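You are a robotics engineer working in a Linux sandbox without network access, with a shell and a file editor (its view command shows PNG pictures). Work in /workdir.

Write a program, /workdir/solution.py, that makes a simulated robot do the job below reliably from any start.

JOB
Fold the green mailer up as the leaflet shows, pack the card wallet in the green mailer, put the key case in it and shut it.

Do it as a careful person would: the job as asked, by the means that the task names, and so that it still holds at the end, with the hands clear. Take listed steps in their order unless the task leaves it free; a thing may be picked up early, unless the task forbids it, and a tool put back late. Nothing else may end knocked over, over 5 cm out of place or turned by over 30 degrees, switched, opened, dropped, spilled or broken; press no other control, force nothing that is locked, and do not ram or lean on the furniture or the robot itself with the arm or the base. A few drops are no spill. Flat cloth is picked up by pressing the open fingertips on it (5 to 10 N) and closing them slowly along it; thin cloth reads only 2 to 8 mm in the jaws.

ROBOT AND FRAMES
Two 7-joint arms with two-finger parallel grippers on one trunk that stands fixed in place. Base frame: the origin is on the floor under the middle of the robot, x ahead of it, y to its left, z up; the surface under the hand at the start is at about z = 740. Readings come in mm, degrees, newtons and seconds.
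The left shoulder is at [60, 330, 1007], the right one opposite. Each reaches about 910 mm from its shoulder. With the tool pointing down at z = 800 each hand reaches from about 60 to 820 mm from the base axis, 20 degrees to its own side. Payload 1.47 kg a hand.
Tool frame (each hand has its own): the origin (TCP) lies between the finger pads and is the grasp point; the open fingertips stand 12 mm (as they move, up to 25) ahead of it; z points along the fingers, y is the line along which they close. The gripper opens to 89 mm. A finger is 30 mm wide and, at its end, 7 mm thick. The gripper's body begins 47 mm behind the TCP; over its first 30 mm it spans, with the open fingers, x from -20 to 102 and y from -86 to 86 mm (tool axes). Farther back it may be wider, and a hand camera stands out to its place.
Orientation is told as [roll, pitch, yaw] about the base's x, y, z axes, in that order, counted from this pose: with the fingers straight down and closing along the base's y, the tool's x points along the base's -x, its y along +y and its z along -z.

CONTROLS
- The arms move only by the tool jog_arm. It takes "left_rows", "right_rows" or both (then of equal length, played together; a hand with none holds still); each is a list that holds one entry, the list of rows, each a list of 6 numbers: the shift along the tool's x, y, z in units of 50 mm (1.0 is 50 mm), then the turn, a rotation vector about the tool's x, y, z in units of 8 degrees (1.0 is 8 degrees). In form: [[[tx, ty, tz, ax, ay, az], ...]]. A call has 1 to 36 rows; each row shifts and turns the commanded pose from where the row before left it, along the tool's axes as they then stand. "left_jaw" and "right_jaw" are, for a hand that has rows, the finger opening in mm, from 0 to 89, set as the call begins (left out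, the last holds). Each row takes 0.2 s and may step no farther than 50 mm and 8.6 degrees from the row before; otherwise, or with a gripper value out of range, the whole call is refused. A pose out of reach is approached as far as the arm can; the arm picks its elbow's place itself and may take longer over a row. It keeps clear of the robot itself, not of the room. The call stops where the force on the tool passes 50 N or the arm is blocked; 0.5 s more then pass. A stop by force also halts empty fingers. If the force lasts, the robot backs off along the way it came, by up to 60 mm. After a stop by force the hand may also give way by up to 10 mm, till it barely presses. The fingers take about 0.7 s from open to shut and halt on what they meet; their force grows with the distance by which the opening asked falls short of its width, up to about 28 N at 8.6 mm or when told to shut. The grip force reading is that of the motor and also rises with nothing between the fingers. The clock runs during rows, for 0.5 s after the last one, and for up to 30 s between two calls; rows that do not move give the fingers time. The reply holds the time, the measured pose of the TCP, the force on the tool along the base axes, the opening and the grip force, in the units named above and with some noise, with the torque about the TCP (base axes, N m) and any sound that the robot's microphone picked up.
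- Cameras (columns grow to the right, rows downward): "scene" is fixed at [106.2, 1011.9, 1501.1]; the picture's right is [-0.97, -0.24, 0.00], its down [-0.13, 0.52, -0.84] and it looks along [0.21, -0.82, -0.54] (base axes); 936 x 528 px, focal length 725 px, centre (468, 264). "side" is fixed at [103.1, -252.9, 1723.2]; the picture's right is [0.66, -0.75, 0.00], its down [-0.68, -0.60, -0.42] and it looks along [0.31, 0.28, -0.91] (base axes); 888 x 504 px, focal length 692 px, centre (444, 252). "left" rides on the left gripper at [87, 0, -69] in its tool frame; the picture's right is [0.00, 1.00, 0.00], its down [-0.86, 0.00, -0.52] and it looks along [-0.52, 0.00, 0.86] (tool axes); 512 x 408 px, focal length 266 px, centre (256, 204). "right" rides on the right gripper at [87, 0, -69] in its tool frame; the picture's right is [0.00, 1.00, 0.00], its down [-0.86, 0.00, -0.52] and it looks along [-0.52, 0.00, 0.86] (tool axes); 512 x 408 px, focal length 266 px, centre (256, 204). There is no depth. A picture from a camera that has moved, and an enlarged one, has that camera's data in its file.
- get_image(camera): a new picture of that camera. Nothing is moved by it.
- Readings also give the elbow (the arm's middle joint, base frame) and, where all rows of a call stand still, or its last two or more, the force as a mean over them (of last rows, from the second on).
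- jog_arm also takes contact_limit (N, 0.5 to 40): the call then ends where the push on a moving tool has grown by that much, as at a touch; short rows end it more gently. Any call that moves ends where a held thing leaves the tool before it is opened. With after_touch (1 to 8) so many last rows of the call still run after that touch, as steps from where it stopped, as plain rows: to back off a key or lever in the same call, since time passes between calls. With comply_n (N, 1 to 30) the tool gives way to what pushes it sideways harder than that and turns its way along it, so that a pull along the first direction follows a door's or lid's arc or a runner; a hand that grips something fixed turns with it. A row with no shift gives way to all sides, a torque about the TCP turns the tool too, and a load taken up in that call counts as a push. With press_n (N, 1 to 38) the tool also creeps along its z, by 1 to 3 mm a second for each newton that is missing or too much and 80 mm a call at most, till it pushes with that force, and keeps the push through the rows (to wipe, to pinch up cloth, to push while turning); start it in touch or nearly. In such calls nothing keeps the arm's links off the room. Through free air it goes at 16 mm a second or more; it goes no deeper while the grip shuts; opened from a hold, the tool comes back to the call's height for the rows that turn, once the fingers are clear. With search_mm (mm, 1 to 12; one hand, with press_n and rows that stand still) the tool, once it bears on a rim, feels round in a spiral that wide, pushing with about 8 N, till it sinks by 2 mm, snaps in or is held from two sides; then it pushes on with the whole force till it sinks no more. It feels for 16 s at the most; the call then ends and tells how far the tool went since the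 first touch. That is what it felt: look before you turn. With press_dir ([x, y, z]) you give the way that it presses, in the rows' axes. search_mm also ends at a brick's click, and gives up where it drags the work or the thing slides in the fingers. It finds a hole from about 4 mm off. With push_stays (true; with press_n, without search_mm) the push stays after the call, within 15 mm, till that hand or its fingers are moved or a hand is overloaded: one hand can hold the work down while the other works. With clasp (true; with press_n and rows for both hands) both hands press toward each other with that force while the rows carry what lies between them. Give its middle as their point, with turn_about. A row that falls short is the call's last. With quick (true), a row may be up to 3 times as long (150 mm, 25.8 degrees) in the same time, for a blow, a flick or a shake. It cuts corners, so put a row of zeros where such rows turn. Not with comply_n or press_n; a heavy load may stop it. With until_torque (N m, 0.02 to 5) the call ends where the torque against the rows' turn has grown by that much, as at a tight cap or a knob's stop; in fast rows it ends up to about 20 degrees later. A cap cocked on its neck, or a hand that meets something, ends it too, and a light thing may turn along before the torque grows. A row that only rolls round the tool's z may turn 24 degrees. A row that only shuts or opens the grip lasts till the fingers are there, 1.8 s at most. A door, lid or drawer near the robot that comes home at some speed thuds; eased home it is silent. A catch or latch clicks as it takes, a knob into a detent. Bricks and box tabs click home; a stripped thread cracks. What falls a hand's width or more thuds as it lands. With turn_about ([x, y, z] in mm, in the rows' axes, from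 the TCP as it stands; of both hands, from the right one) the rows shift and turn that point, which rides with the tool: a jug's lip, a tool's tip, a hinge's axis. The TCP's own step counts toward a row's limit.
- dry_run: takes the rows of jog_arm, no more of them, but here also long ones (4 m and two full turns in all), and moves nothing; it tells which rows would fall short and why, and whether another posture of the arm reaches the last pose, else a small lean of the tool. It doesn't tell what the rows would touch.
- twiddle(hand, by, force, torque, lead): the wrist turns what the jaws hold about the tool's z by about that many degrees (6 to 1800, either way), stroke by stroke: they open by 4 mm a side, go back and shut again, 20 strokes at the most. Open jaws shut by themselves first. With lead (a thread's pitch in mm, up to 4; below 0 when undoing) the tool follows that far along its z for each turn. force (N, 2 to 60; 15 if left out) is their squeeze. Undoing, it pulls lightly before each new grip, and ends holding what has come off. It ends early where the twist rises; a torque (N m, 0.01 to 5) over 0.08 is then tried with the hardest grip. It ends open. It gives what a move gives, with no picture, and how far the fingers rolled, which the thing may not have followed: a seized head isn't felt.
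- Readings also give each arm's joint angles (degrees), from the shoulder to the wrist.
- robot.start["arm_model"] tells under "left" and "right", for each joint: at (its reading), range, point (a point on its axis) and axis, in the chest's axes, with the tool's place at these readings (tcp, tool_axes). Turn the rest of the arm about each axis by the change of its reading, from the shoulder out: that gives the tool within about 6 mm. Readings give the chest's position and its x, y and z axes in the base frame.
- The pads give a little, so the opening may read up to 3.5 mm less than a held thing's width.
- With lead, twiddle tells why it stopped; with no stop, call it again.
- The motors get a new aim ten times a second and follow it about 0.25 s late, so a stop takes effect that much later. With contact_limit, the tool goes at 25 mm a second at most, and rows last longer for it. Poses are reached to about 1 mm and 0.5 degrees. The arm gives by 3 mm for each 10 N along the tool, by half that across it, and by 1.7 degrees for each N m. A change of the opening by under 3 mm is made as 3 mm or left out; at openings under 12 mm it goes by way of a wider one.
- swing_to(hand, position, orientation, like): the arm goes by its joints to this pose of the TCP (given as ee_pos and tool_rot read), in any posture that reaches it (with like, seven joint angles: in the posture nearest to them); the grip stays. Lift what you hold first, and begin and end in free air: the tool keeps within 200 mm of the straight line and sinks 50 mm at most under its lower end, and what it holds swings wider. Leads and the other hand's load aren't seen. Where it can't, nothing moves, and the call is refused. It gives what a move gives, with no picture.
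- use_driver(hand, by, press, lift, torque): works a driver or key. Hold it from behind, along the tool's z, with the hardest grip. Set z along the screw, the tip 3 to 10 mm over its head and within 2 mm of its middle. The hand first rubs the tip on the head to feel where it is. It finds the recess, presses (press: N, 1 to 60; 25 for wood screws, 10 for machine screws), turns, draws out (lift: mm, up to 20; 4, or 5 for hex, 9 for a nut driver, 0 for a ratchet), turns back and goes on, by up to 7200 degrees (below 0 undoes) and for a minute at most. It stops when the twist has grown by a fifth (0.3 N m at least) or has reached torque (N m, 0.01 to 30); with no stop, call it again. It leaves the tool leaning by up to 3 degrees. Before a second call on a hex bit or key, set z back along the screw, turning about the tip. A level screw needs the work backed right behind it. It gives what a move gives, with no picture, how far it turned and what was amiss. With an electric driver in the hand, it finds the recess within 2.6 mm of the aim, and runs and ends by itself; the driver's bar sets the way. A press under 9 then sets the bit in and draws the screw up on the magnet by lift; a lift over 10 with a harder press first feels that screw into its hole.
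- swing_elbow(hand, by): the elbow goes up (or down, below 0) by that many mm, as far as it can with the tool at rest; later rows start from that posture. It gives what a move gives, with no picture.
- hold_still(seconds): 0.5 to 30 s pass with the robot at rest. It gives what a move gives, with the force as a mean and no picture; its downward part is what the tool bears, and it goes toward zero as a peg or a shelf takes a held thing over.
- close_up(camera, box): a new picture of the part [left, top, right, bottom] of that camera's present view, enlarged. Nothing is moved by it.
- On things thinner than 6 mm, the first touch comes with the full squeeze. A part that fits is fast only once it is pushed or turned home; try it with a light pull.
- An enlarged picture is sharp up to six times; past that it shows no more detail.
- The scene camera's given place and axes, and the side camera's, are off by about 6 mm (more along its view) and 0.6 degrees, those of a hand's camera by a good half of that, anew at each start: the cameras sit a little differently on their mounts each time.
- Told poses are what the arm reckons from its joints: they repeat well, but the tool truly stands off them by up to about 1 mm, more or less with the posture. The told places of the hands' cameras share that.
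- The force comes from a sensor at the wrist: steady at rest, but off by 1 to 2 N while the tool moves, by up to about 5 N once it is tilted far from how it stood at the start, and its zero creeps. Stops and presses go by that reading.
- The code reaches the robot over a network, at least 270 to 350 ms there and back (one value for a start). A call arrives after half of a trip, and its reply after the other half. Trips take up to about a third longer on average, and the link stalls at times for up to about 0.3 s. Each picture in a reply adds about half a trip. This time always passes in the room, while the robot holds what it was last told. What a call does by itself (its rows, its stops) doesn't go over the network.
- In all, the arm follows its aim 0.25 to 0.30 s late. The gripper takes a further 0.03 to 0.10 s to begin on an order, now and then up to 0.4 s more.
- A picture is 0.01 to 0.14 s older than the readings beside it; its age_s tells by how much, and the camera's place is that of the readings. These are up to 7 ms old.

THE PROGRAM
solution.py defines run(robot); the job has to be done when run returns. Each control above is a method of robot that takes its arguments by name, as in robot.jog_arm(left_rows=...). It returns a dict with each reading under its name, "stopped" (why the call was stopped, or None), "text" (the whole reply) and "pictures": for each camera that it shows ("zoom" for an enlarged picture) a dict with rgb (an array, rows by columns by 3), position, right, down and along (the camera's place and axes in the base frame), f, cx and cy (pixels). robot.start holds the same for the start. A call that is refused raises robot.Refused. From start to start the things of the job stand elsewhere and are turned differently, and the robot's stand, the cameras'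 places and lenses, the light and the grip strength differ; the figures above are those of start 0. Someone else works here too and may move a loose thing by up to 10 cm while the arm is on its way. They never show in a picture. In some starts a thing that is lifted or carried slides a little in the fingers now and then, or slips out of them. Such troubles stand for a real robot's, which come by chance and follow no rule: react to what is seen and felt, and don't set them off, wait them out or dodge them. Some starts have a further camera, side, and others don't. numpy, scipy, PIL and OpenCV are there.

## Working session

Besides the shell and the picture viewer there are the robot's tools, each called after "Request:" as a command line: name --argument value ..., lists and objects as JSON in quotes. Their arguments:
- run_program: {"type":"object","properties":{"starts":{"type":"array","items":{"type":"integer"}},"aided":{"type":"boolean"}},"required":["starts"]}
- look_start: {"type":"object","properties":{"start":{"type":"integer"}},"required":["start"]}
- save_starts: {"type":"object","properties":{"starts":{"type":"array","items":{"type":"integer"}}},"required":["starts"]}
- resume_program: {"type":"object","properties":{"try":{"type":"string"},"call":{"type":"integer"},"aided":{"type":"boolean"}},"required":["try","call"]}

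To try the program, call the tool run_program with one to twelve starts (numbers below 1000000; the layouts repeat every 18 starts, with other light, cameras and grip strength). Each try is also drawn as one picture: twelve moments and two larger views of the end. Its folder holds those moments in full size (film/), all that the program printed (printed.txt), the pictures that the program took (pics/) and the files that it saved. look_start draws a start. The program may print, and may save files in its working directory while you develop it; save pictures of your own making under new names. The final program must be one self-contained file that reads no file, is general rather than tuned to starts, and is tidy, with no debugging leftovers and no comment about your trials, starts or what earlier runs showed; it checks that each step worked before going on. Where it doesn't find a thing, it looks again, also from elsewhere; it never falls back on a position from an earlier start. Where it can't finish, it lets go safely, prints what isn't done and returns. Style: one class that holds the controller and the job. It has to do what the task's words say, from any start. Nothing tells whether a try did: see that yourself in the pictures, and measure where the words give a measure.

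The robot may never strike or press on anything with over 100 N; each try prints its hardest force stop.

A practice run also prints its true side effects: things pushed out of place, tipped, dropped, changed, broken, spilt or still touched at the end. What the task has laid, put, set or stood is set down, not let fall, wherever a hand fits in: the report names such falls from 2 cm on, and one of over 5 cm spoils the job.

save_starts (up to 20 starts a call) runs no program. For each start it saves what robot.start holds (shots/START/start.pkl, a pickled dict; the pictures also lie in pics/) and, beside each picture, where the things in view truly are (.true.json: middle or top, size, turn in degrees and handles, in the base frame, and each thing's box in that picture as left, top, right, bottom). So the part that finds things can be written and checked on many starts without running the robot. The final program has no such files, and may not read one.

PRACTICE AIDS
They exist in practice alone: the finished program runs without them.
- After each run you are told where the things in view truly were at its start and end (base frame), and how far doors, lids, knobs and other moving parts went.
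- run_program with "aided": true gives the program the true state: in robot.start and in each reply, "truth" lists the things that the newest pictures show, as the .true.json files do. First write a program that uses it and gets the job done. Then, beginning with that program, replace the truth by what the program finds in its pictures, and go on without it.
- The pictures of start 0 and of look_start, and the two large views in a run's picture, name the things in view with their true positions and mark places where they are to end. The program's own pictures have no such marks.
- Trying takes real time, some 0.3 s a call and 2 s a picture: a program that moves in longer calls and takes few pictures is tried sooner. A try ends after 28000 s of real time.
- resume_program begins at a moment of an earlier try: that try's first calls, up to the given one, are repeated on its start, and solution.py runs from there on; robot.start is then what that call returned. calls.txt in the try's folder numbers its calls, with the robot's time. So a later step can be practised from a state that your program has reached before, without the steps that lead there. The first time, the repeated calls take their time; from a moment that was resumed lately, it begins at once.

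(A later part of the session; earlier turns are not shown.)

View /tmp/a.png

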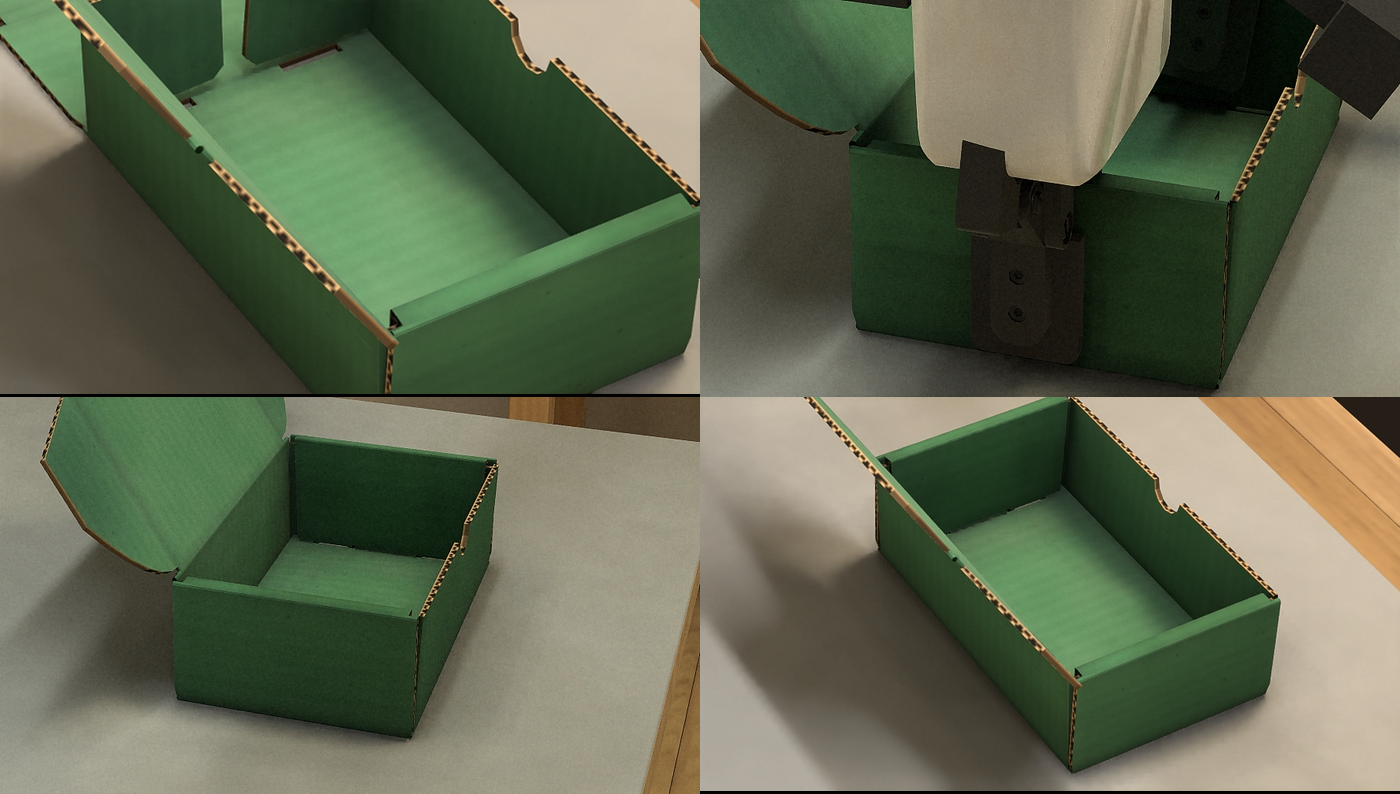

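```bash
cd /workdir && ls && cat lib.py
```

```text
chk.py
e1.py
fitc.py
geo.py
kin.py
layouts.json
lg.sh
lib.py
model.py
mont.py
ov.py
pics
rect.py
runs
shots
solution.py
start0
steps.py
t1.py
t2.py
t3.py
import numpy as np, json
from scipy.spatial.transform import Rotation as Rot
np.set_printoptions(precision=1,suppress=True,linewidth=200)
R0=np.diag([-1.,1,-1])
def E(r,p,y): return Rot.from_euler('xyz',[r,p,y],degrees=True).as_matrix()@R0
def Rx(a): return Rot.from_euler('x',a,degrees=True).as_matrix()
def Ry(a): return Rot.from_euler('y',a,degrees=True).as_matrix()
def Rz(a): return Rot.from_euler('z',a,degrees=True).as_matrix()
def V(*a): return np.array(a,float)
SHORT={'front wall':'F','back wall':'B','lid':'L','tuck flap':'T','left front ear':'lfe','right front ear':'rfe','left back ear':'lbe','right back ear':'rbe','left lid wing':'lw','right lid wing':'rw','left outer wall':'lo','left wall top':'lt','left inner wall':'li','right outer wall':'ro','right wall top':'rt','right inner wall':'ri'}
def rod(a,t): return Rot.from_rotvec(a*t).as_matrix()
class Arm:
    def __init__(s,st,h):
        m=st['arm_model'][h]; s.at=np.array(m['at']); s.rng=np.array(m['range']); c=np.array(st['chest position']); A=np.array(st['chest axes']).T
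        s.pt=np.array(m['point'])@A.T+c; s.ax=np.array(m['axis'])@A.T; s.ax/=np.linalg.norm(s.ax,axis=1)[:,None]; s.tcp=A@np.array(m['tcp'])+c; s.R=A@np.array(m['tool_axes']).T
    def fk(s,q):
        R=np.eye(3);t=np.zeros(3);P=[];A=[]
        rs=Rot.from_rotvec(s.ax*np.radians(q-s.at)[:,None]).as_matrix()
        for i in range(7):
            P.append(R@s.pt[i]+t);A.append(R@s.ax[i])
            t=R@(s.pt[i]-rs[i]@s.pt[i])+t; R=R@rs[i]
        return R@s.tcp+t,R@s.R,np.array(P),np.array(A)
    def ik(s,p,R,q,it=60):
        q=np.array(q,float); free=[0,1,3,4,5,6]
        for k in range(it):
            x,X,P,A=s.fk(q)
            e=np.r_[(p-x)/200,Rot.from_matrix(R@X.T).as_rotvec()]
            if np.abs(e).max()<1e-3: break
            J=np.vstack([np.cross(A,x-P).T/200,A.T])[:,free]
            dq=np.degrees(J.T@np.linalg.solve(J@J.T+1e-4*np.eye(6),e)); dq*=min(1,20/np.abs(dq).max())
            q[free]+=dq; q[6]=(q[6]+180)%360-180; q[:6]=np.clip(q[:6],s.rng[:6,0],s.rng[:6,1])
        return q,np.abs(e).max()
    def natural(s,p,R,q3=0):
        return min((s.ik(p,R,[30,20,q3,110,0,50,g]) for g in(-150,-30,90)),key=lambda r:r[1])
CAMS={'side': {'position': [229.6, 776.0, 1164.6], 'right': [-0.9482, -0.3177, 0.0], 'down': [-0.1152, 0.3436, -0.932], 'along': [0.2961, -0.8837, -0.3624], 'f': 692.4, 'cx': 444.0, 'cy': 252.0}, 'scene': {'position': [970.7, 831.0, 1608.2], 'right': [-0.8751, 0.484, 0.0], 'down': [0.312, 0.5641, -0.7645], 'along': [-0.37, -0.669, -0.6446], 'f': 725.3, 'cx': 468.0, 'cy': 264.0}}
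class C:
    def __init__(s,robot):
        s.r=robot; s.last=robot.start; s.f=open('log.txt','w'); s.n=0; s.g=open('data.txt','w')
        s.cmd={h:s.meas(h) for h in('left','right')}
        s.arm={h:Arm(robot.start,h) for h in s.cmd}; s.q=False
        s.tr={}; s.truth(robot.start); s.frame()
    def log(s,*a): print(*a,file=s.f,flush=True)
    def truth(s,r):
        s.ang={}
        for t in r.get('truth') or []:
            s.tr[t['name']]=t
            n=t['name'][13:]
            if n in SHORT: s.ang[SHORT[n]]=t['now']
    def frame(s):
        m=s.tr['green mailer']; s.o=V(m['centre'][0],m['centre'][1],740); s.yaw=m['yaw']+90; s.M=Rz(s.yaw)
    def meas(s,h): return np.array(s.last[h+'_ee_pos'],float),E(*s.last[h+'_tool_rot'])
    def W(s,p,R,off=(0,0,0)):
        R=s.M@R; return s.o+s.M@np.array(p,float)-R@np.array(off,float),R
    def loc(s,h,off=(0,0,0)):
        p,R=s.meas(h); return s.M.T@(p+R@np.array(off,float)-s.o)
    def force(s,h): return s.M.T@np.array(s.last.get(h+'_mean force',s.last[h+'_wrist_force']))
    def split(s,h,pose):
        p,Q=pose; ax=np.cross([0,0,-1],Q[:,2]); tilt=ax/max(np.linalg.norm(ax),1e-9)*np.arccos(np.clip(-Q[2,2],-1,1))
        Y=Rot.from_rotvec(-tilt).as_matrix()@Q@R0; sg=1 if h==L else -1; w=p-Q[:,2]*170-s.arm[h].pt[0]
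        lo=sg*np.degrees(np.arctan2(w[1],w[0]))-35
        return np.r_[p,tilt,sg*((sg*np.degrees(np.arctan2(Y[1,0],Y[0,0]))-lo)%360+lo)]
    def seg(s,a,b,step=30,turn=7.5,n=None,h=None):
        if h and np.degrees(Rot.from_matrix(a[1].T@b[1]).magnitude())>30:
            A,B=s.split(h,a),s.split(h,b); d=B-A
            n=int(np.ceil(max(np.linalg.norm(d[:3])/step,np.hypot(np.degrees(np.linalg.norm(d[3:6])),d[6])*1.05/turn)))
            return [(x[:3],Rot.from_rotvec(x[3:6]).as_matrix()@Rz(x[6])@R0) for x in np.linspace(A,B,n+1)[1:]]
        rv=Rot.from_matrix(a[1].T@b[1]).as_rotvec()
        n=n or max(1,int(np.ceil(max(np.linalg.norm(b[0]-a[0])/step,np.degrees(np.linalg.norm(rv))/turn))))
        return [(a[0]+(b[0]-a[0])*k/n,a[1]@Rot.from_rotvec(rv*k/n).as_matrix()) for k in range(1,n+1)]
    def path(s,h,wps,step=30,turn=7.5):
        out=[];a=s.cmd[h]
        for b in wps: out+=s.seg(a,b,step,turn,h=h); a=b
        return out
    def rows(s,a,ps):
        out=[]
        for b in ps:
            out.append([float(x) for x in np.r_[a[1].T@(b[0]-a[0])/50,Rot.from_matrix(a[1].T@b[1]).as_rotvec(degrees=True)/8]]); a=b
        return [out]
    def note(s,r,tag,hs=('left','right')):
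        s.last=r; s.truth(r); s.n+=1
        m=s.tr['green mailer']
        t=f"{s.n} {tag} t={r['t']:.0f}"
        for h in hs: t+=f" | {h[0]} {s.loc(h)} F{s.force(h)} w{r[h+'_width']:.0f}"+(' q'+','.join(f'{x:.0f}' for x in r[h+'_joint angles']) if s.q else '')
        if r['stopped']: t+=' STOP '+str(r['stopped'])[:75]
        extra=[l for l in r['text'].split('\n') if not l.startswith(('t:','left_','right_','chest','left joints','right joints'))]
        extra=[l for l in extra if not l.startswith(('stopped in','stops so far'))]
        if extra: t+=' TXT '+' '.join(extra)[:300]
        t+=' || '+' '.join(f'{k}{v:.0f}' for k,v in s.ang.items() if abs(v)>0.6)
        d=s.M.T@(V(*m['centre'])-s.o)-V(0,0,1.5); dy=m['yaw']+90-s.yaw
        if np.abs(d).max()>1.6 or abs(dy)>1.1: t+=f" box{d}{dy:.0f}"
        s.log(t)
    def play(s,tag,left=None,right=None,jaw={},still=0,keep=False,**kw):
        P={h:list(p) for h,p in(('left',left),('right',right)) if p is not None}
        n=max(len(p) for p in P.values())+still
        for h,p in P.items(): p+= [p[-1] if p else s.cmd[h]]*(n-len(p))
        for i in range(0,n,36):
            a={h+'_rows':s.rows(s.cmd[h],p[i:i+36]) for h,p in P.items()}
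            a.update({h+'_jaw':float(w) for h,w in jaw.items()})
            r=s.r.jog_arm(**a,**kw)
            for h,p in P.items(): s.cmd[h]=p[i:i+36][-1]
            s.note(r,tag,list(P))
            for h in P:
                if h+'_mean force' in r: print(json.dumps(dict(n=s.n,h=h,tag=tag,q=r[h+'_joint angles'],e=list(s.cmd[h][0]-s.meas(h)[0]),er=list(Rot.from_matrix(s.cmd[h][1]@s.meas(h)[1].T).as_rotvec(degrees=True)),F=r[h+'_mean force'],T=r[h+'_ft_torque'])),file=s.g,flush=True)
            for h in P:
                if r['stopped'] or 'press_n' in kw or 'comply_n' in kw or (not keep and np.linalg.norm(s.meas(h)[0]-s.cmd[h][0])>14):
                    if not r['stopped'] and not kw: s.log('   SHORT',h,s.meas(h)[0]-s.cmd[h][0],r[h+'_joint angles'])
                    s.cmd[h]=s.meas(h)
            assert 'out of reach' not in r['text']
            if r['stopped']: break
        return r
    def go(s,tag,h,*wps,step=30,turn=7.5,jaw=None,**kw):
        return s.play(tag,**{h:s.path(h,wps,step,turn)},jaw={} if jaw is None else {h:jaw},**kw)
    def swing(s,h,pose,like=None):
        e=Rot.from_matrix(pose[1]@R0).as_euler('xyz',degrees=True)
        if like is None: like=s.arm[h].natural(*pose)[0]
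        kw={'like':[float(x) for x in like]}
        r=s.r.swing_to(hand=h,position=[float(x) for x in pose[0]],orientation=[float(x) for x in e],**kw)
        s.note(r,'swing',[h]); s.cmd[h]=s.meas(h)
    def give(s,h,F,off=24):
        x,X,P,A=s.arm[h].fk(np.array(s.last[h+'_joint angles'])); J=np.cross(A,x+X[:,2]*off-P).T
        return J@(J.T@F*1.3e-3/V(1500,1500,1000,1000,1000,800,800))+V(0,0,.12)*F
    def pressing(s,h,F,down_only=False):
        F=s.M@np.array(F,float); d=s.give(h,F)
        if down_only and d[2]>0: d=F
        d=d/np.linalg.norm(d)
        return dict(press_n=float(np.clip(F@d,1,38)),press_dir=[float(x) for x in s.cmd[h][1].T@d],push_stays=True)
    def load(s,h,F,tag='load',tol=1.2,n=4,cap=16):
        F=s.M@np.array(F,float)
        for k in range(n):
            e=F+np.array(s.last.get(h+'_mean force',s.last[h+'_wrist_force'])) if k or h+'_mean force' in s.last else F
            if k and np.linalg.norm(e)<tol: return True
            d=s.give(h,e); d*=min(1,cap/np.linalg.norm(d)); p,Q=s.cmd[h]
            s.play(tag,**{h:s.seg((p,Q),(p+d,Q),n=2)},still=3,keep=True)
    def sync(s,*hs):
        for h in hs or s.cmd: s.cmd[h]=s.meas(h)
    def hold(s,t=1,tag='hold'): s.note(s.r.hold_still(seconds=t),tag)
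    def snap(s,cam='side',at=(0,0,20),rad=170):
        c={k:np.array(v) for k,v in CAMS[cam].items()} if cam in('side','scene') else None
        if cam in('side','scene'):
            c=s.cams[cam] if hasattr(s,'cams') else c
            d=s.o+s.M@np.array(at,float)-c['position']; z=d@c['along']
            x=c['cx']+c['f']*(d@c['right'])/z; y=c['cy']+c['f']*(d@c['down'])/z; w=rad*c['f']/z
            H,Wd=2*c['cy'],2*c['cx']
            r=s.r.close_up(camera=cam,box=[int(max(0,x-w)),int(max(0,y-w*.56)),int(min(Wd,x+w)),int(min(H,y+w*.56))])
        else: r=s.r.get_image(camera=cam)
        s.n+=1; s.truth(r); s.log(s.n,'snap',cam,' '.join(f'{k}{v:.0f}' for k,v in s.ang.items())); return r

def ahead(w): return float(np.interp(w,[0,20,40,60,75,89],[24.3,24.9,24.1,21.0,16.9,12.0]))
def cs(a): return np.cos(np.radians(a))
def sn(a): return np.sin(np.radians(a))
L,R='left','right'
def unit(a): a=np.array(a,float); return a/np.linalg.norm(a)
def ori(lean_u=0,lean_v=0,cam=180):
    """tool whose top leans toward +u/+v by these angles; cam = heading of the camera (deg, 0=+u)"""
    z=-unit([np.tan(np.radians(lean_u)),np.tan(np.radians(lean_v)),1]); 
    ax=np.cross([0,0,-1],z); n=np.linalg.norm(ax)
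    T=Rot.from_rotvec(ax/n*np.arccos(-z[2])).as_matrix() if n>1e-9 else np.eye(3)
    return T@Rz(cam-180)@R0
MIR=np.diag([1.,-1,1])
class Side:
    def __init__(s,c,sg): s.c=c; s.sg=sg; s.h=L if sg>0 else R; s.o=R if sg>0 else L
    def v(s,p): return np.array(p,float)*[1,s.sg,1]
    def W(s,p,Q,off=None,w=0):
        off=V(0,0,ahead(w)) if off is None else np.array(off,float)
        return s.c.W(s.v(p),Q if s.sg>0 else MIR@Q@MIR,s.v(off))
    def tip(s,h,w=0): return s.v(s.c.loc(h,(0,0,ahead(w))))
def sup(Q,n,w=0): return 15*abs(Q[:,0]@n)+(w/2+5.3)*abs(Q[:,1]@n)
def fl(a): return [float(x) for x in a]
def hold(c,S,h,uv,Q,w=0,force=25,via=60,side=(0,0),**kw):
    z=3+sup(Q,V(0,0,1),w)
    c.go('hold',h,S.W((*uv,z+via),Q,w=w),S.W((*uv,z-1),Q,w=w),jaw=w)
    d=c.give(h,V(0,0,-1)); d=unit(d/-d[2]*[.5,.5,1]+c.M@S.v((*side,0))*.2); p,Qw=c.cmd[h]
    c.play('press',**{h:c.seg((p,Qw),(p+d*force*.35,Qw),n=3)},still=6,press_n=float(-force*d[2]),press_dir=fl(Qw.T@d),push_stays=True)
def rise(c,h,dz=60,**kw):
    p,Q=c.meas(h); c.cmd[h]=(p,Q)
    if c.go('rise',h,(p+V(0,0,dz),Q),keep=True,**kw)['stopped']: c.go('rise',h,(p+V(0,0,dz),Q),**kw)
    c.sync(h)
def chain_fk(arm,q):
    n=len(q); R=np.tile(np.eye(3),(n,1,1)); t=np.zeros((n,3)); P=[]; A=[]
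    for i in range(7):
        r=Rot.from_rotvec(np.radians(q[:,i]-arm.at[i])[:,None]*arm.ax[i]).as_matrix()
        P.append(R@arm.pt[i]+t); A.append(R@arm.ax[i]); R=R@r; t=P[-1]-R@arm.pt[i]
    return R@arm.tcp+t,R@arm.R,np.stack(P,1),np.stack(A,1)
def follow(arm,q,pose,steps,clip=False):
    for _ in range(steps):
        x,X,P,A=chain_fk(arm,q)
        e=np.c_[(pose[0]-x)/200,Rot.from_matrix(pose[1]@X.transpose(0,2,1)).as_rotvec()]
        J=np.concatenate([np.cross(A,x[:,None]-P)/200,A],2)
        d=np.degrees(J@np.linalg.solve(J.transpose(0,2,1)@J+1e-3*np.eye(6),e[...,None]))[...,0]
        q=q+d*np.minimum(1,25/np.abs(d).max(1,keepdims=True).clip(1e-6))
        if clip: q[:,::2]=(q[:,::2]+180)%360-180; q=np.clip(q,*arm.rng.T)
    return q,np.abs(e).max(1),P
def posture(arm,poses,now=None,info=False):
    q=np.random.default_rng(0).uniform([-90,-60,-90,60,-170,-60,-170],[90,90,90,160,170,120,170],(240,7))
    q,e,_=follow(arm,q,poses[0],22,True); q0=q=q[e<.004]
    if not len(q): return 999,None
    sg=np.sign(arm.pt[0][1]); room=np.full(len(q),99.); miss=0; elbow=0; jump=0
    for pose in poses:
        was=q; q,e,P=follow(arm,q,pose,4)
        room=np.minimum(room,np.minimum(q-arm.rng[:,0],arm.rng[:,1]-q).min(1)); miss=np.maximum(miss,e)
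        elbow=np.maximum(elbow,np.maximum((1050-P[:,3,2])/8,(260-sg*P[:,3,1])/8)); jump=np.maximum(jump,np.abs(q-was).max(1))
    cost=np.maximum(0,16-room)+np.maximum(0,miss-.006)*1000+elbow+np.maximum(0,jump-40)*.3+(q0[:,5]<0)*6
    k=np.argmin(cost+(0 if now is None else np.abs(q0-now).max(1)*.01)+np.abs(q0[:,2])*.01)
    return (cost[k],q0[k],room[k],miss[k],elbow[k],jump[k]) if info else (cost[k],q0[k])
def hover(c,h,pose,z=260):
    p=pose[0].copy(); sh=c.arm[h].pt[0]; sg=1 if h==L else -1
    p[2]=740+z; p[1]=sg*max(sg*p[1],130); w=p-pose[1][:,2]*200-sh; d=np.linalg.norm(w[:2])
    p[:2]-=w[:2]/d*max(0,d-600)
    return p,pose[1]
def ready(c,h,poses,z=260):
    top=hover(c,h,poses[0],z); ps=[top]
    for b in poses: ps+=c.seg(ps[-1],b,60,15)
    cost,q=posture(c.arm[h],ps,np.array(c.last[h+'_joint angles'])); c.log('   posture',h,round(cost,1),q)
    c.swing(h,top,q)
def park(c,*hs,z=260):
    P={}
    for h in hs or (L,R):
        p,Q=c.meas(h); c.cmd[h]=(p,Q); P[h]=c.path(h,[(V(p[0],p[1],max(p[2],740+z-30)),Q),hover(c,h,(p,Q),z)],step=40)
    if c.play('park',**P,keep=True)['stopped']: park(c,*hs,z=z)
    c.sync(*P)
def above(pose,dz): return pose[0]+V(0,0,dz),pose[1]
def over(c,h,pose,z=200,jaw=None):
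    p,Q=pose; c.go('over',h,(V(p[0],p[1],740+z),Q),step=40,jaw=jaw)
def push_edge(c,S,h,e,n,Q,path,A=15,dip=0,dwell=8):
    """friction lift: finger stands on the table outside edge point e (outward normal n), pushes, and follows path (offsets, mailer axes)"""
    c.go('low',h,*[S.W(e+n*a+V(0,0,z),Q) for a,z in((25,14),(24,8),(24,5),(23,3),(23,1),(22,0),(20,-1),(17,-1))],step=25)
    F=c.M@S.v(-n); d=unit(c.give(h,F)); dz=min(np.degrees(np.arcsin(d[2])),0)
    d=F*cs(dip)-V(0,0,sn(dip)); p,Qw=c.cmd[h]; ps=[(p+c.M@S.v(x),Qw) for x in path]
    c.play('lean',**{h:[(p,Qw)]*10},press_n=A,press_dir=fl(Qw.T@d),push_stays=True)
    p,Qw=c.cmd[h]; ps=[(p+c.M@S.v(x),Qw) for x in path]
    return c.play('lift',**{h:[(p,Qw)]*(36-len(ps)-dwell)+ps},still=dwell,press_n=A,press_dir=fl(Qw.T@d),push_stays=True)
```

```bash
cd /workdir && cat steps.py && cat e1.py && cat model.py && cat chk.py && cat lg.sh
```

```text
def front_wall(c,S):
    P,H=S.o,S.h; v=-30
    QH=ori(28,15,0); Q=ori()
    ready(c,P,[S.W((-135,v,0),Q),S.W((-10,v,40),Q)]); ready(c,H,[S.W((28,v,10),QH)])
    over(c,P,S.W((-136,v,0),Q),80,jaw=0); over(c,H,S.W((28,v,10),QH),jaw=0)
    hold(c,S,H,(28,v),QH,via=20,force=30,side=(-1,0))
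    push_edge(c,S,P,V(-111,v,0),V(-1,0,0),Q,[V(57*(1-cs(a)),0,57*sn(a)) for a in np.r_[np.linspace(1,16,14),np.linspace(19,46,12)]],dwell=5,A=16)
    c.go('off',P,S.W((-125,v,62),Q),S.W((-145,v,40),Q),S.W((-142,v,2),Q),still=2,keep=True); c.sync(P)
    def at(a):
        if a<=90: p=V(-54-57*cs(a)-1.5*sn(a),v,max(2,57*sn(a)-14))
        else: p=V(-54-45*cs(a)-1.5*sn(a),v,1.5+45*sn(a)-1.5*cs(a))
        return S.W(p+V(np.interp(a,[15,60,100],[5,3,1])-15,0,0),Q)
    c.go('in',P,at(15),still=2,step=8,keep=True)
    for aa in np.split(np.linspace(18,130,30),2): c.play('arc',**{P:[at(a) for a in aa]},still=2,keep=True)
    top=lambda a:S.W((-54-57*cs(a)-5,v,1.5+57*sn(a)-1.5*cs(a)),Q)
    c.go('over',P,top(132),top(140),top(150),step=3,still=2)
    c.hold(12)
    c.go('rel',P,top(140),top(125),S.W((-45,v,70),Q),S.W((-75,v,90),Q),step=8,still=2)
    park(c); c.frame()
def back_wall(c,S):
    P,H=S.h,S.o
    n=unit([0.945,0.327,0]); e=V(202,106,0)
    Q=ori(0,0,180+19)
    QH=ori(-20,-25); uv=(10,40)
    ready(c,P,[S.W(e+n*20,Q),S.W((232,83,5),ori(0,40)),S.W((30,83,130),ori(0,40))]); ready(c,H,[S.W((*uv,10),QH)])
    over(c,P,S.W(e+n*25,Q),80,jaw=0); over(c,H,S.W((*uv,10),QH),jaw=0)
    hold(c,S,H,uv,QH,via=20,force=27,side=n[:2])
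    c.go('low',P,S.W(e+n*22+V(0,0,10),Q),S.W(e+n*20+V(0,0,-1.5),Q),S.W(e+n*12+V(0,0,-2),Q),step=20,still=3)
    c.load(P,S.v(-n*10-V(0,0,2)),n=2,tol=2)
    p,Qw=c.cmd[P]
    c.play('lift',**{P:[(p+c.M@V(90*cs(a)-90,0,97*sn(a)),Qw) for a in np.linspace(2,44,20)]},still=2,keep=True)
    Q=ori(0,40,200-20)
    c.go('off',P,S.W(e+n*25+V(0,0,70),ori(0,0,199)),S.W((240,110,50),ori(0,20,190)),S.W((236,100,5),Q),still=1,keep=True); c.sync(P)
    def at(b):
        l=b+np.interp(b,[0,10,25,45,85],[15,27,33,35,31])
        return S.W((54+58*cs(b)+96*cs(l)+15,83,58*sn(b)+96*sn(l)-20),Q)
    c.go('in',P,S.W((232,83,5),Q),at(0),still=3,step=8)
    pts=[at(b) for b in np.r_[np.linspace(1.5,15,10),np.linspace(18.5,76,20)]]
    for k in range(0,30,15): c.play('lift',**{P:pts[k:k+15]},still=2,keep=True)
    c.go('rel',P,at(65),at(55),S.W((190,130,130),Q),step=20,still=2); c.sync(P)
    park(c); c.frame()
def back_wall2(c,S):
    P,H=S.h,S.o
    Q=ori(0,-20,-90)
    def at(a):
        if a<=90: p=V(54+214*cs(a)+16.5,-20,1.5+214*sn(a)-20)
        else: p=V(54+194*cs(a)+16.5,-20,1.5+194*sn(a))
        return S.W(p,ori(0,15,0))
    ready(c,P,[at(40),at(90),at(150)]); ready(c,H,[S.W((0,-165,10),Q)])
    over(c,H,S.W((0,-165,10),Q),jaw=70)
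    hold(c,S,H,(0,-165),Q,w=70,via=20,force=30)
    over(c,P,at(40),230)
    c.go('arc',P,*[at(a) for a in range(40,151,5)],step=20,still=2); c.hold(5)
    c.go('rel',P,*[at(a) for a in range(150,69,-10)],step=35,still=2)
    park(c); c.frame()
def back_wall3(c,S):
    P,H=S.h,S.o; v=10
    QH=ori(-14,-10)
    def at2(b,r=48):
        lam=np.interp(b,[80,130],[18,25]); Q=ori(lam,15,0)
        return S.W(V(54+r*cs(b)+1.5*sn(b),v,1.5+r*sn(b)-1.5*cs(b)),Q,off=(-15,0,24.3))
    ready(c,P,[at2(60),at2(150)]); ready(c,H,[S.W((-20,v,10),QH)])
    over(c,H,S.W((-20,v,10),QH),jaw=0)
    hold(c,S,H,(-20,v),QH,via=20,force=30)
    over(c,P,S.W((150,v,42),ori(12,15,0)),250)
    c.go('down',P,S.W((145,v,42),ori(12,15,0)),step=25,still=2)
    c.go('arc',P,*[at2(b) for b in range(65,111,5)],step=8,still=2)
    c.go('arc',P,*[at2(b) for b in range(115,141,5)],step=8,still=2,keep=True)
    c.go('more',P,at2(150),at2(160),step=4,still=2,keep=True); c.load(P,V(-5,0,-13),n=2); c.hold(12)
    c.go('rel',P,*[at2(a) for a in range(150,69,-10)],step=12,still=2,keep=True)
    c.go('rel',P,S.W((170,v,50),ori(15,15,0)),S.W((175,v,240),ori(0,0,0)))
    park(c); c.frame()
def holder(c,S):
    QH=ori(-4,-10,248); H=S.o
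    ready(c,H,[S.W((-8,-35,10),QH)]); over(c,H,S.W((-8,-35,10),QH),jaw=0)
    hold(c,S,H,(-8,-35),QH,via=20,force=30)
def ear_pose(S,e,phi,hd=182):
    lu=(6,-3,-7) if e>0 else (10,0,-6); lv=(42,40) if e>0 else (38,30)
    d=V(-e*sn(phi),cs(phi),0); n=V(e*cs(phi),sn(phi),0)
    r=np.interp(phi,[80,100,125,150],[44,42,42,42] if e<0 else [44,22,25,38])
    Q=ori(e*np.interp(phi,[0,40,120],lu),np.interp(phi,[60,140],lv),hd)
    off=V(-15*np.tanh(Q[:,0]@n/.15),-5.3*np.tanh(Q[:,1]@n/.15),24.3)
    p=V(e*54,87.2,0)+d*r+n*1.5-Q@(off-V(0,0,24.3)); p[2]=8+sup(Q,V(0,0,1))
    return S.W(p,Q)
def ears(c,S):
    P=S.h
    ready(c,P,[ear_pose(S,-1,-40),ear_pose(S,-1,150),ear_pose(S,1,-40),ear_pose(S,1,150)]); holder(c,S)
    for e in(-1,1):
        p,Q=ear_pose(S,e,-40); out=c.M@S.v((e*.5,1,0))
        over(c,P,(p+out*35,Q),jaw=0); c.go('down',P,(p+out*25+V(0,0,25),Q),(p+out*10,Q),(p,Q))
        for a in(range(-35,91,5),range(95,156,5)):
            assert not c.play('ear',**{P:c.path(P,[ear_pose(S,e,x) for x in a])},still=2,keep=True)['stopped']
        c.hold(10)
        p,Q=c.cmd[P]; c.go('up',P,(p-Q[:,2]*45,Q),(p-Q[:,2]*60+out*60,Q),still=2)
    park(c); c.frame()
def side(c,S,first=True):
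    P,H=S.h,S.o; u=-8
    def dr(a): return V(0,cs(a),sn(a))
    def chain(a,t,r):
        top=np.interp(t,[0,25,105,180],[0,13,92,90])
        return V(u,90.7,1.5)+58.1*dr(a)+6.7*dr(a+top)+r*dr(a+t)+1.5*dr(a+t-90)
    def at(a,t,r,lean,w):
        return S.W(chain(a,t,r),ori(-8,lean),off=(0,-(w/2+(5.3 if t<80 else 0)),ahead(w)))
    g=lambda z:S.W((1,-87.2,z),ori()); Q=ori(-4,45)
    ready(c,P,[S.W((u,245,12),Q),at(45,10,35,45,0),at(90,55,23,42,48),at(90,125,47,0,48),at(90,175,47,0,10)]); ready(c,H,[g(5)])
    over(c,H,g(20),jaw=44); c.go('down',H,g(20))
    jaw=lambda h,w,n=4:c.play('jaw',**{h:[]},jaw={h:w},still=n)
    if first:
        jaw(H,0,5); c.go('drag',H,g(2),step=3,still=2,keep=True); c.go('ease',H,g(7),step=3); jaw(H,14); jaw(H,0)
    else: c.go('down',H,g(7)); jaw(H,0,5)
    z=c.loc(H,(0,0,24.3))[2]
    over(c,P,S.W((u,245,16),Q),100,jaw=0)
    c.play('lift',**{H:c.path(H,[g(z+36)],step=8),P:c.path(P,[S.W((u,245,16),Q)],step=15)},still=2)
    c.go('under',P,S.W((u,195,16),Q),step=15,still=2)
    c.play('lower',**{H:c.path(H,[g(z-1)],step=5),P:c.seg(c.cmd[P],at(14,10,38,45,0),n=8)},still=2)
    c.go('raise',P,*[at(a,10,36,45,0) for a in range(20,51,10)],step=10,still=2)
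    c.go('raise',P,at(60,10,32,45,0),at(70,10,27,45,0),at(80,10,22,45,0),step=10,still=2)
    c.play('open',**{P:c.seg(c.cmd[P],at(80,10,22,45,48),n=2)},jaw={P:48},still=3)
    c.go('fold',P,at(90,15,22,45,48),at(90,35,22,45,48),at(90,55,23,42,48),step=4,still=2)
    c.go('fold',P,at(90,75,25,36,48),at(90,90,27,28,48),at(90,105,31,18,48),step=4,still=2)
    c.go('fold',P,at(90,120,38,8,48),at(90,130,46,2,48),step=4,still=2)
    Q=ori(-8,0); f=lambda w,z:S.W((u,93.5-w/2,z),Q,w=w)
    c.go('down',P,f(48,14),step=6,still=2)
    for w in(38,28,19,10,0): c.play('shut',**{P:c.seg(c.cmd[P],f(max(w,12),14),n=1)},jaw={P:w},still=3)
    c.snap('side',(0,80,50),100); jaw(P,24); jaw(H,24)
    p,Q=c.cmd[P]; c.go('up',P,(p-Q[:,2]*70,Q),still=2)
    park(c); c.frame()

def run(robot):
    c=C(robot); S=Side(c,1); T=Side(c,-1); P=L
    c.snap('scene',(0,0,20),110)
    f=lambda z:S.W((-8,84,z),ori(-5,0))
    ready(c,P,[f(60)]); over(c,P,f(70),jaw=0); c.go('down',P,f(70))
    for z in(63,61,59,57,55,53): c.go('push',P,f(z),step=2,still=3,keep=True)
    c.go('up',P,f(70),still=2); print(c.last['text'])
    park(c,P)
    side(c,T,False); c.snap('side'); c.snap('scene')
def mirror(p): return [(u,-v) for u,v in p][::-1]
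def both(p): return p+mirror(p)
# name: parent, point on the crease, crease direction (a positive turn folds the panel up), outline on the flat blank
PANELS={'base':(None,None,None,both([(54,90.7),(-54,90.7)])),
 'F':('base',(-54,0),(0,1),both([(-111,89),(-111,11.5),(-106,10.3),(-101.5,6),(-100,0.01)])[:5]+mirror([(-111,89),(-111,11.5),(-106,10.3),(-101.5,6)])+[(-54,-89),(-54,89)]),
 'B':('base',(54,0),(0,-1),both([(112.1,89),(54,89)])),
 'L':('B',(112.1,0),(0,-1),both([(217.8,81),(112.1,81)])),
 'T':('L',(216.8,0),(0,-1),both([(270,55),(268.5,63),(264,70),(257,74.5),(249,76),(216.8,76)]))}
for sg,k in((1,'l'),(-1,'r')):
    for n,par,v,pts in(('fe','F',87.2,[(-57,87.2),(-57,135),(-60,139),(-94,139),(-108,113),(-109.5,87.2)]),
                       ('be','B',87.2,[(57,87.2),(57,135),(60,139),(94,139),(108,113),(109.5,87.2)]),
                       ('w','L',79.2,[(115,79.2),(116.5,88),(122,99),(131,109),(145,120),(163,130),(194,129.5),(211,80)]),
                       ('o','base',90.7,[(-55.5,90.7),(-55.5,150.3),(55.5,150.3),(55.5,90.7)]),
                       ('t',k+'o',148.8,[(-50.5,148.8),(-50.5,155.5),(50.5,155.5),(50.5,148.8)]),
                       ('i',k+'t',155.5,[(-50.5,155.5),(-47.5,213),(47.5,213),(50.5,155.5)])):
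        PANELS[k+n]=(par,(0,sg*v),(sg,0),[(a,sg*b) for a,b in pts])
def frames(ang):
    out={}
    for n,(par,pt,d,_) in PANELS.items():
        if par is None: out[n]=(np.eye(3),V(0,0,1.5)); continue
        A,t=out[par]; Q=rod(V(*d,0),np.radians(ang.get(n,0))); p=V(*pt,0)
        out[n]=(A@Q,t+A@(p-Q@p))
    return out
exec(open('/workdir/lib.py').read()); exec(open('/workdir/model.py').read())
import cv2
from scipy.spatial import cKDTree
def boxpts(lo,hi,st=4):
    g=np.stack(np.meshgrid(*[np.linspace(a,b,max(2,int((b-a)/st)+1)) for a,b in zip(lo,hi)]),-1).reshape(-1,3)
    return g[((g==np.array(lo))|(g==np.array(hi))).any(1)]
def link(a,b,r,x):
    return np.array([(xx,a[0]+(b[0]-a[0])*t+r*cs(k),a[1]+(b[1]-a[1])*t+r*sn(k)) for t in np.linspace(0,1,8) for k in range(0,360,45) for xx in np.linspace(-x,x,5)])
_G={}
def gripper(w):
    w=round(w)
    if w in _G: return _G[w]
    a=ahead(w); h=w/2; P={}; t=5.3 if w<3 else 7; bul=np.interp(w,[0,48,89],[51,71,85]); bz=np.interp(w,[0,48,89],[-42,-56,-69])
    m=lambda p:np.vstack([p,p*[1,-1,1]])
    P['tip']=m(boxpts((-15,h,a-15),(15,h+t,a),2.5)); P['fing']=m(boxpts((-15,h,a-40),(15,h+13,a-15),3))
    P['link']=m(np.vstack([link((h+11,a-44),(h+27,a-62),7,13),link((h+27,a-62),(bul-6,bz),6,8),link((bul-6,bz),(40,-88),6,8)]))
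    P['body']=np.vstack([boxpts((-23,-50,-70),(27,50,-46),5),[(np.interp(z,[-148,-70],[37,29])*np.sign(cs(k))*abs(cs(k))**.6,np.interp(z,[-148,-70],[45,50])*np.sign(sn(k))*abs(sn(k))**.6,z) for k in range(0,360,8) for z in range(-148,-70,6)],[(38*cs(k),38*sn(k),z) for k in range(0,360,12) for z in range(-260,-148,8)]])
    P['block']=boxpts((-55,-16,-121),(-30,16,-79),5)
    P['cam']=np.vstack([boxpts((72,-14,-102),(108,14,-64),7),[(x,0,-122+(x-35)*.65) for x in range(35,80,4)]])
    _G[w]=P; return P
def clear(pose,w,ang,skip=()):
    p,Q=pose; out=[]; Fr=frames(ang)
    for part,G in gripper(w).items():
        X=G@Q.T+p; out.append((X[:,2].min(),part,'table'))
        for n,(A,t) in Fr.items():
            Y=(X-t)@A; poly=np.array(PANELS[n][3]); b=np.roll(poly,-1,0); e=b-poly
            k=np.abs(Y[:,2])<40
            if not k.any(): continue
            Y=Y[k]; d=Y[:,None,:2]-poly; s=np.clip((d*e).sum(-1)/np.maximum((e*e).sum(-1),1e-9),0,1); de=np.linalg.norm(d-s[...,None]*e,axis=-1).min(1)
            ins=(((poly[:,1]>Y[:,None,1])!=(b[:,1]>Y[:,None,1]))&(Y[:,None,0]<poly[:,0]+e[:,0]*(Y[:,None,1]-poly[:,1])/np.where(e[:,1]==0,1e-9,e[:,1]))).sum(1)%2==1
            dist=np.hypot(np.where(ins,0,de),np.maximum(np.abs(Y[:,2])-1.5,0)).min()
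            if dist<1 and ins.any(): z=Y[ins,2]; dist=-max(0,min(z.max(),-z.min())+1.5)
            out.append((dist,part,n))
    return sorted(o for o in out if o[1:] not in skip and o[2] not in skip)
def show(pose,w,ang,skip=(),lim=8,other=None):
    t=' '.join(f'{a}-{b}:{d:.0f}' for d,a,b in clear(pose,w,ang,skip) if d<lim)
    if other:
        X=np.vstack(list(gripper(w).values()))@pose[1].T+pose[0]; Y=np.vstack(list(gripper(other[1]).values()))@other[0][1].T+other[0][0]
        t+=f' | hands {cKDTree(X).query(Y)[0].min():.0f}'
    return t
def tp(p,Q,w=0,off=None): return np.array(p,float)-Q@(V(0,0,ahead(w)) if off is None else np.array(off,float)),Q
#!/bin/bash
cat $(ls -d /workdir/runs/* | tail -1)/log.txt | grep -v -E "^[0-9]+ (over|swing|hold|press) |posture [a-z]+ 0.0" | sed -E 's/ +/ /g; s/\[ /[/g; s/\. / /g; s/\.\]/]/g' | sed -E 's/ (lw|rw|T|lbe|rbe)-?[12]\b//g' | cut -c1-${1:-200}
```

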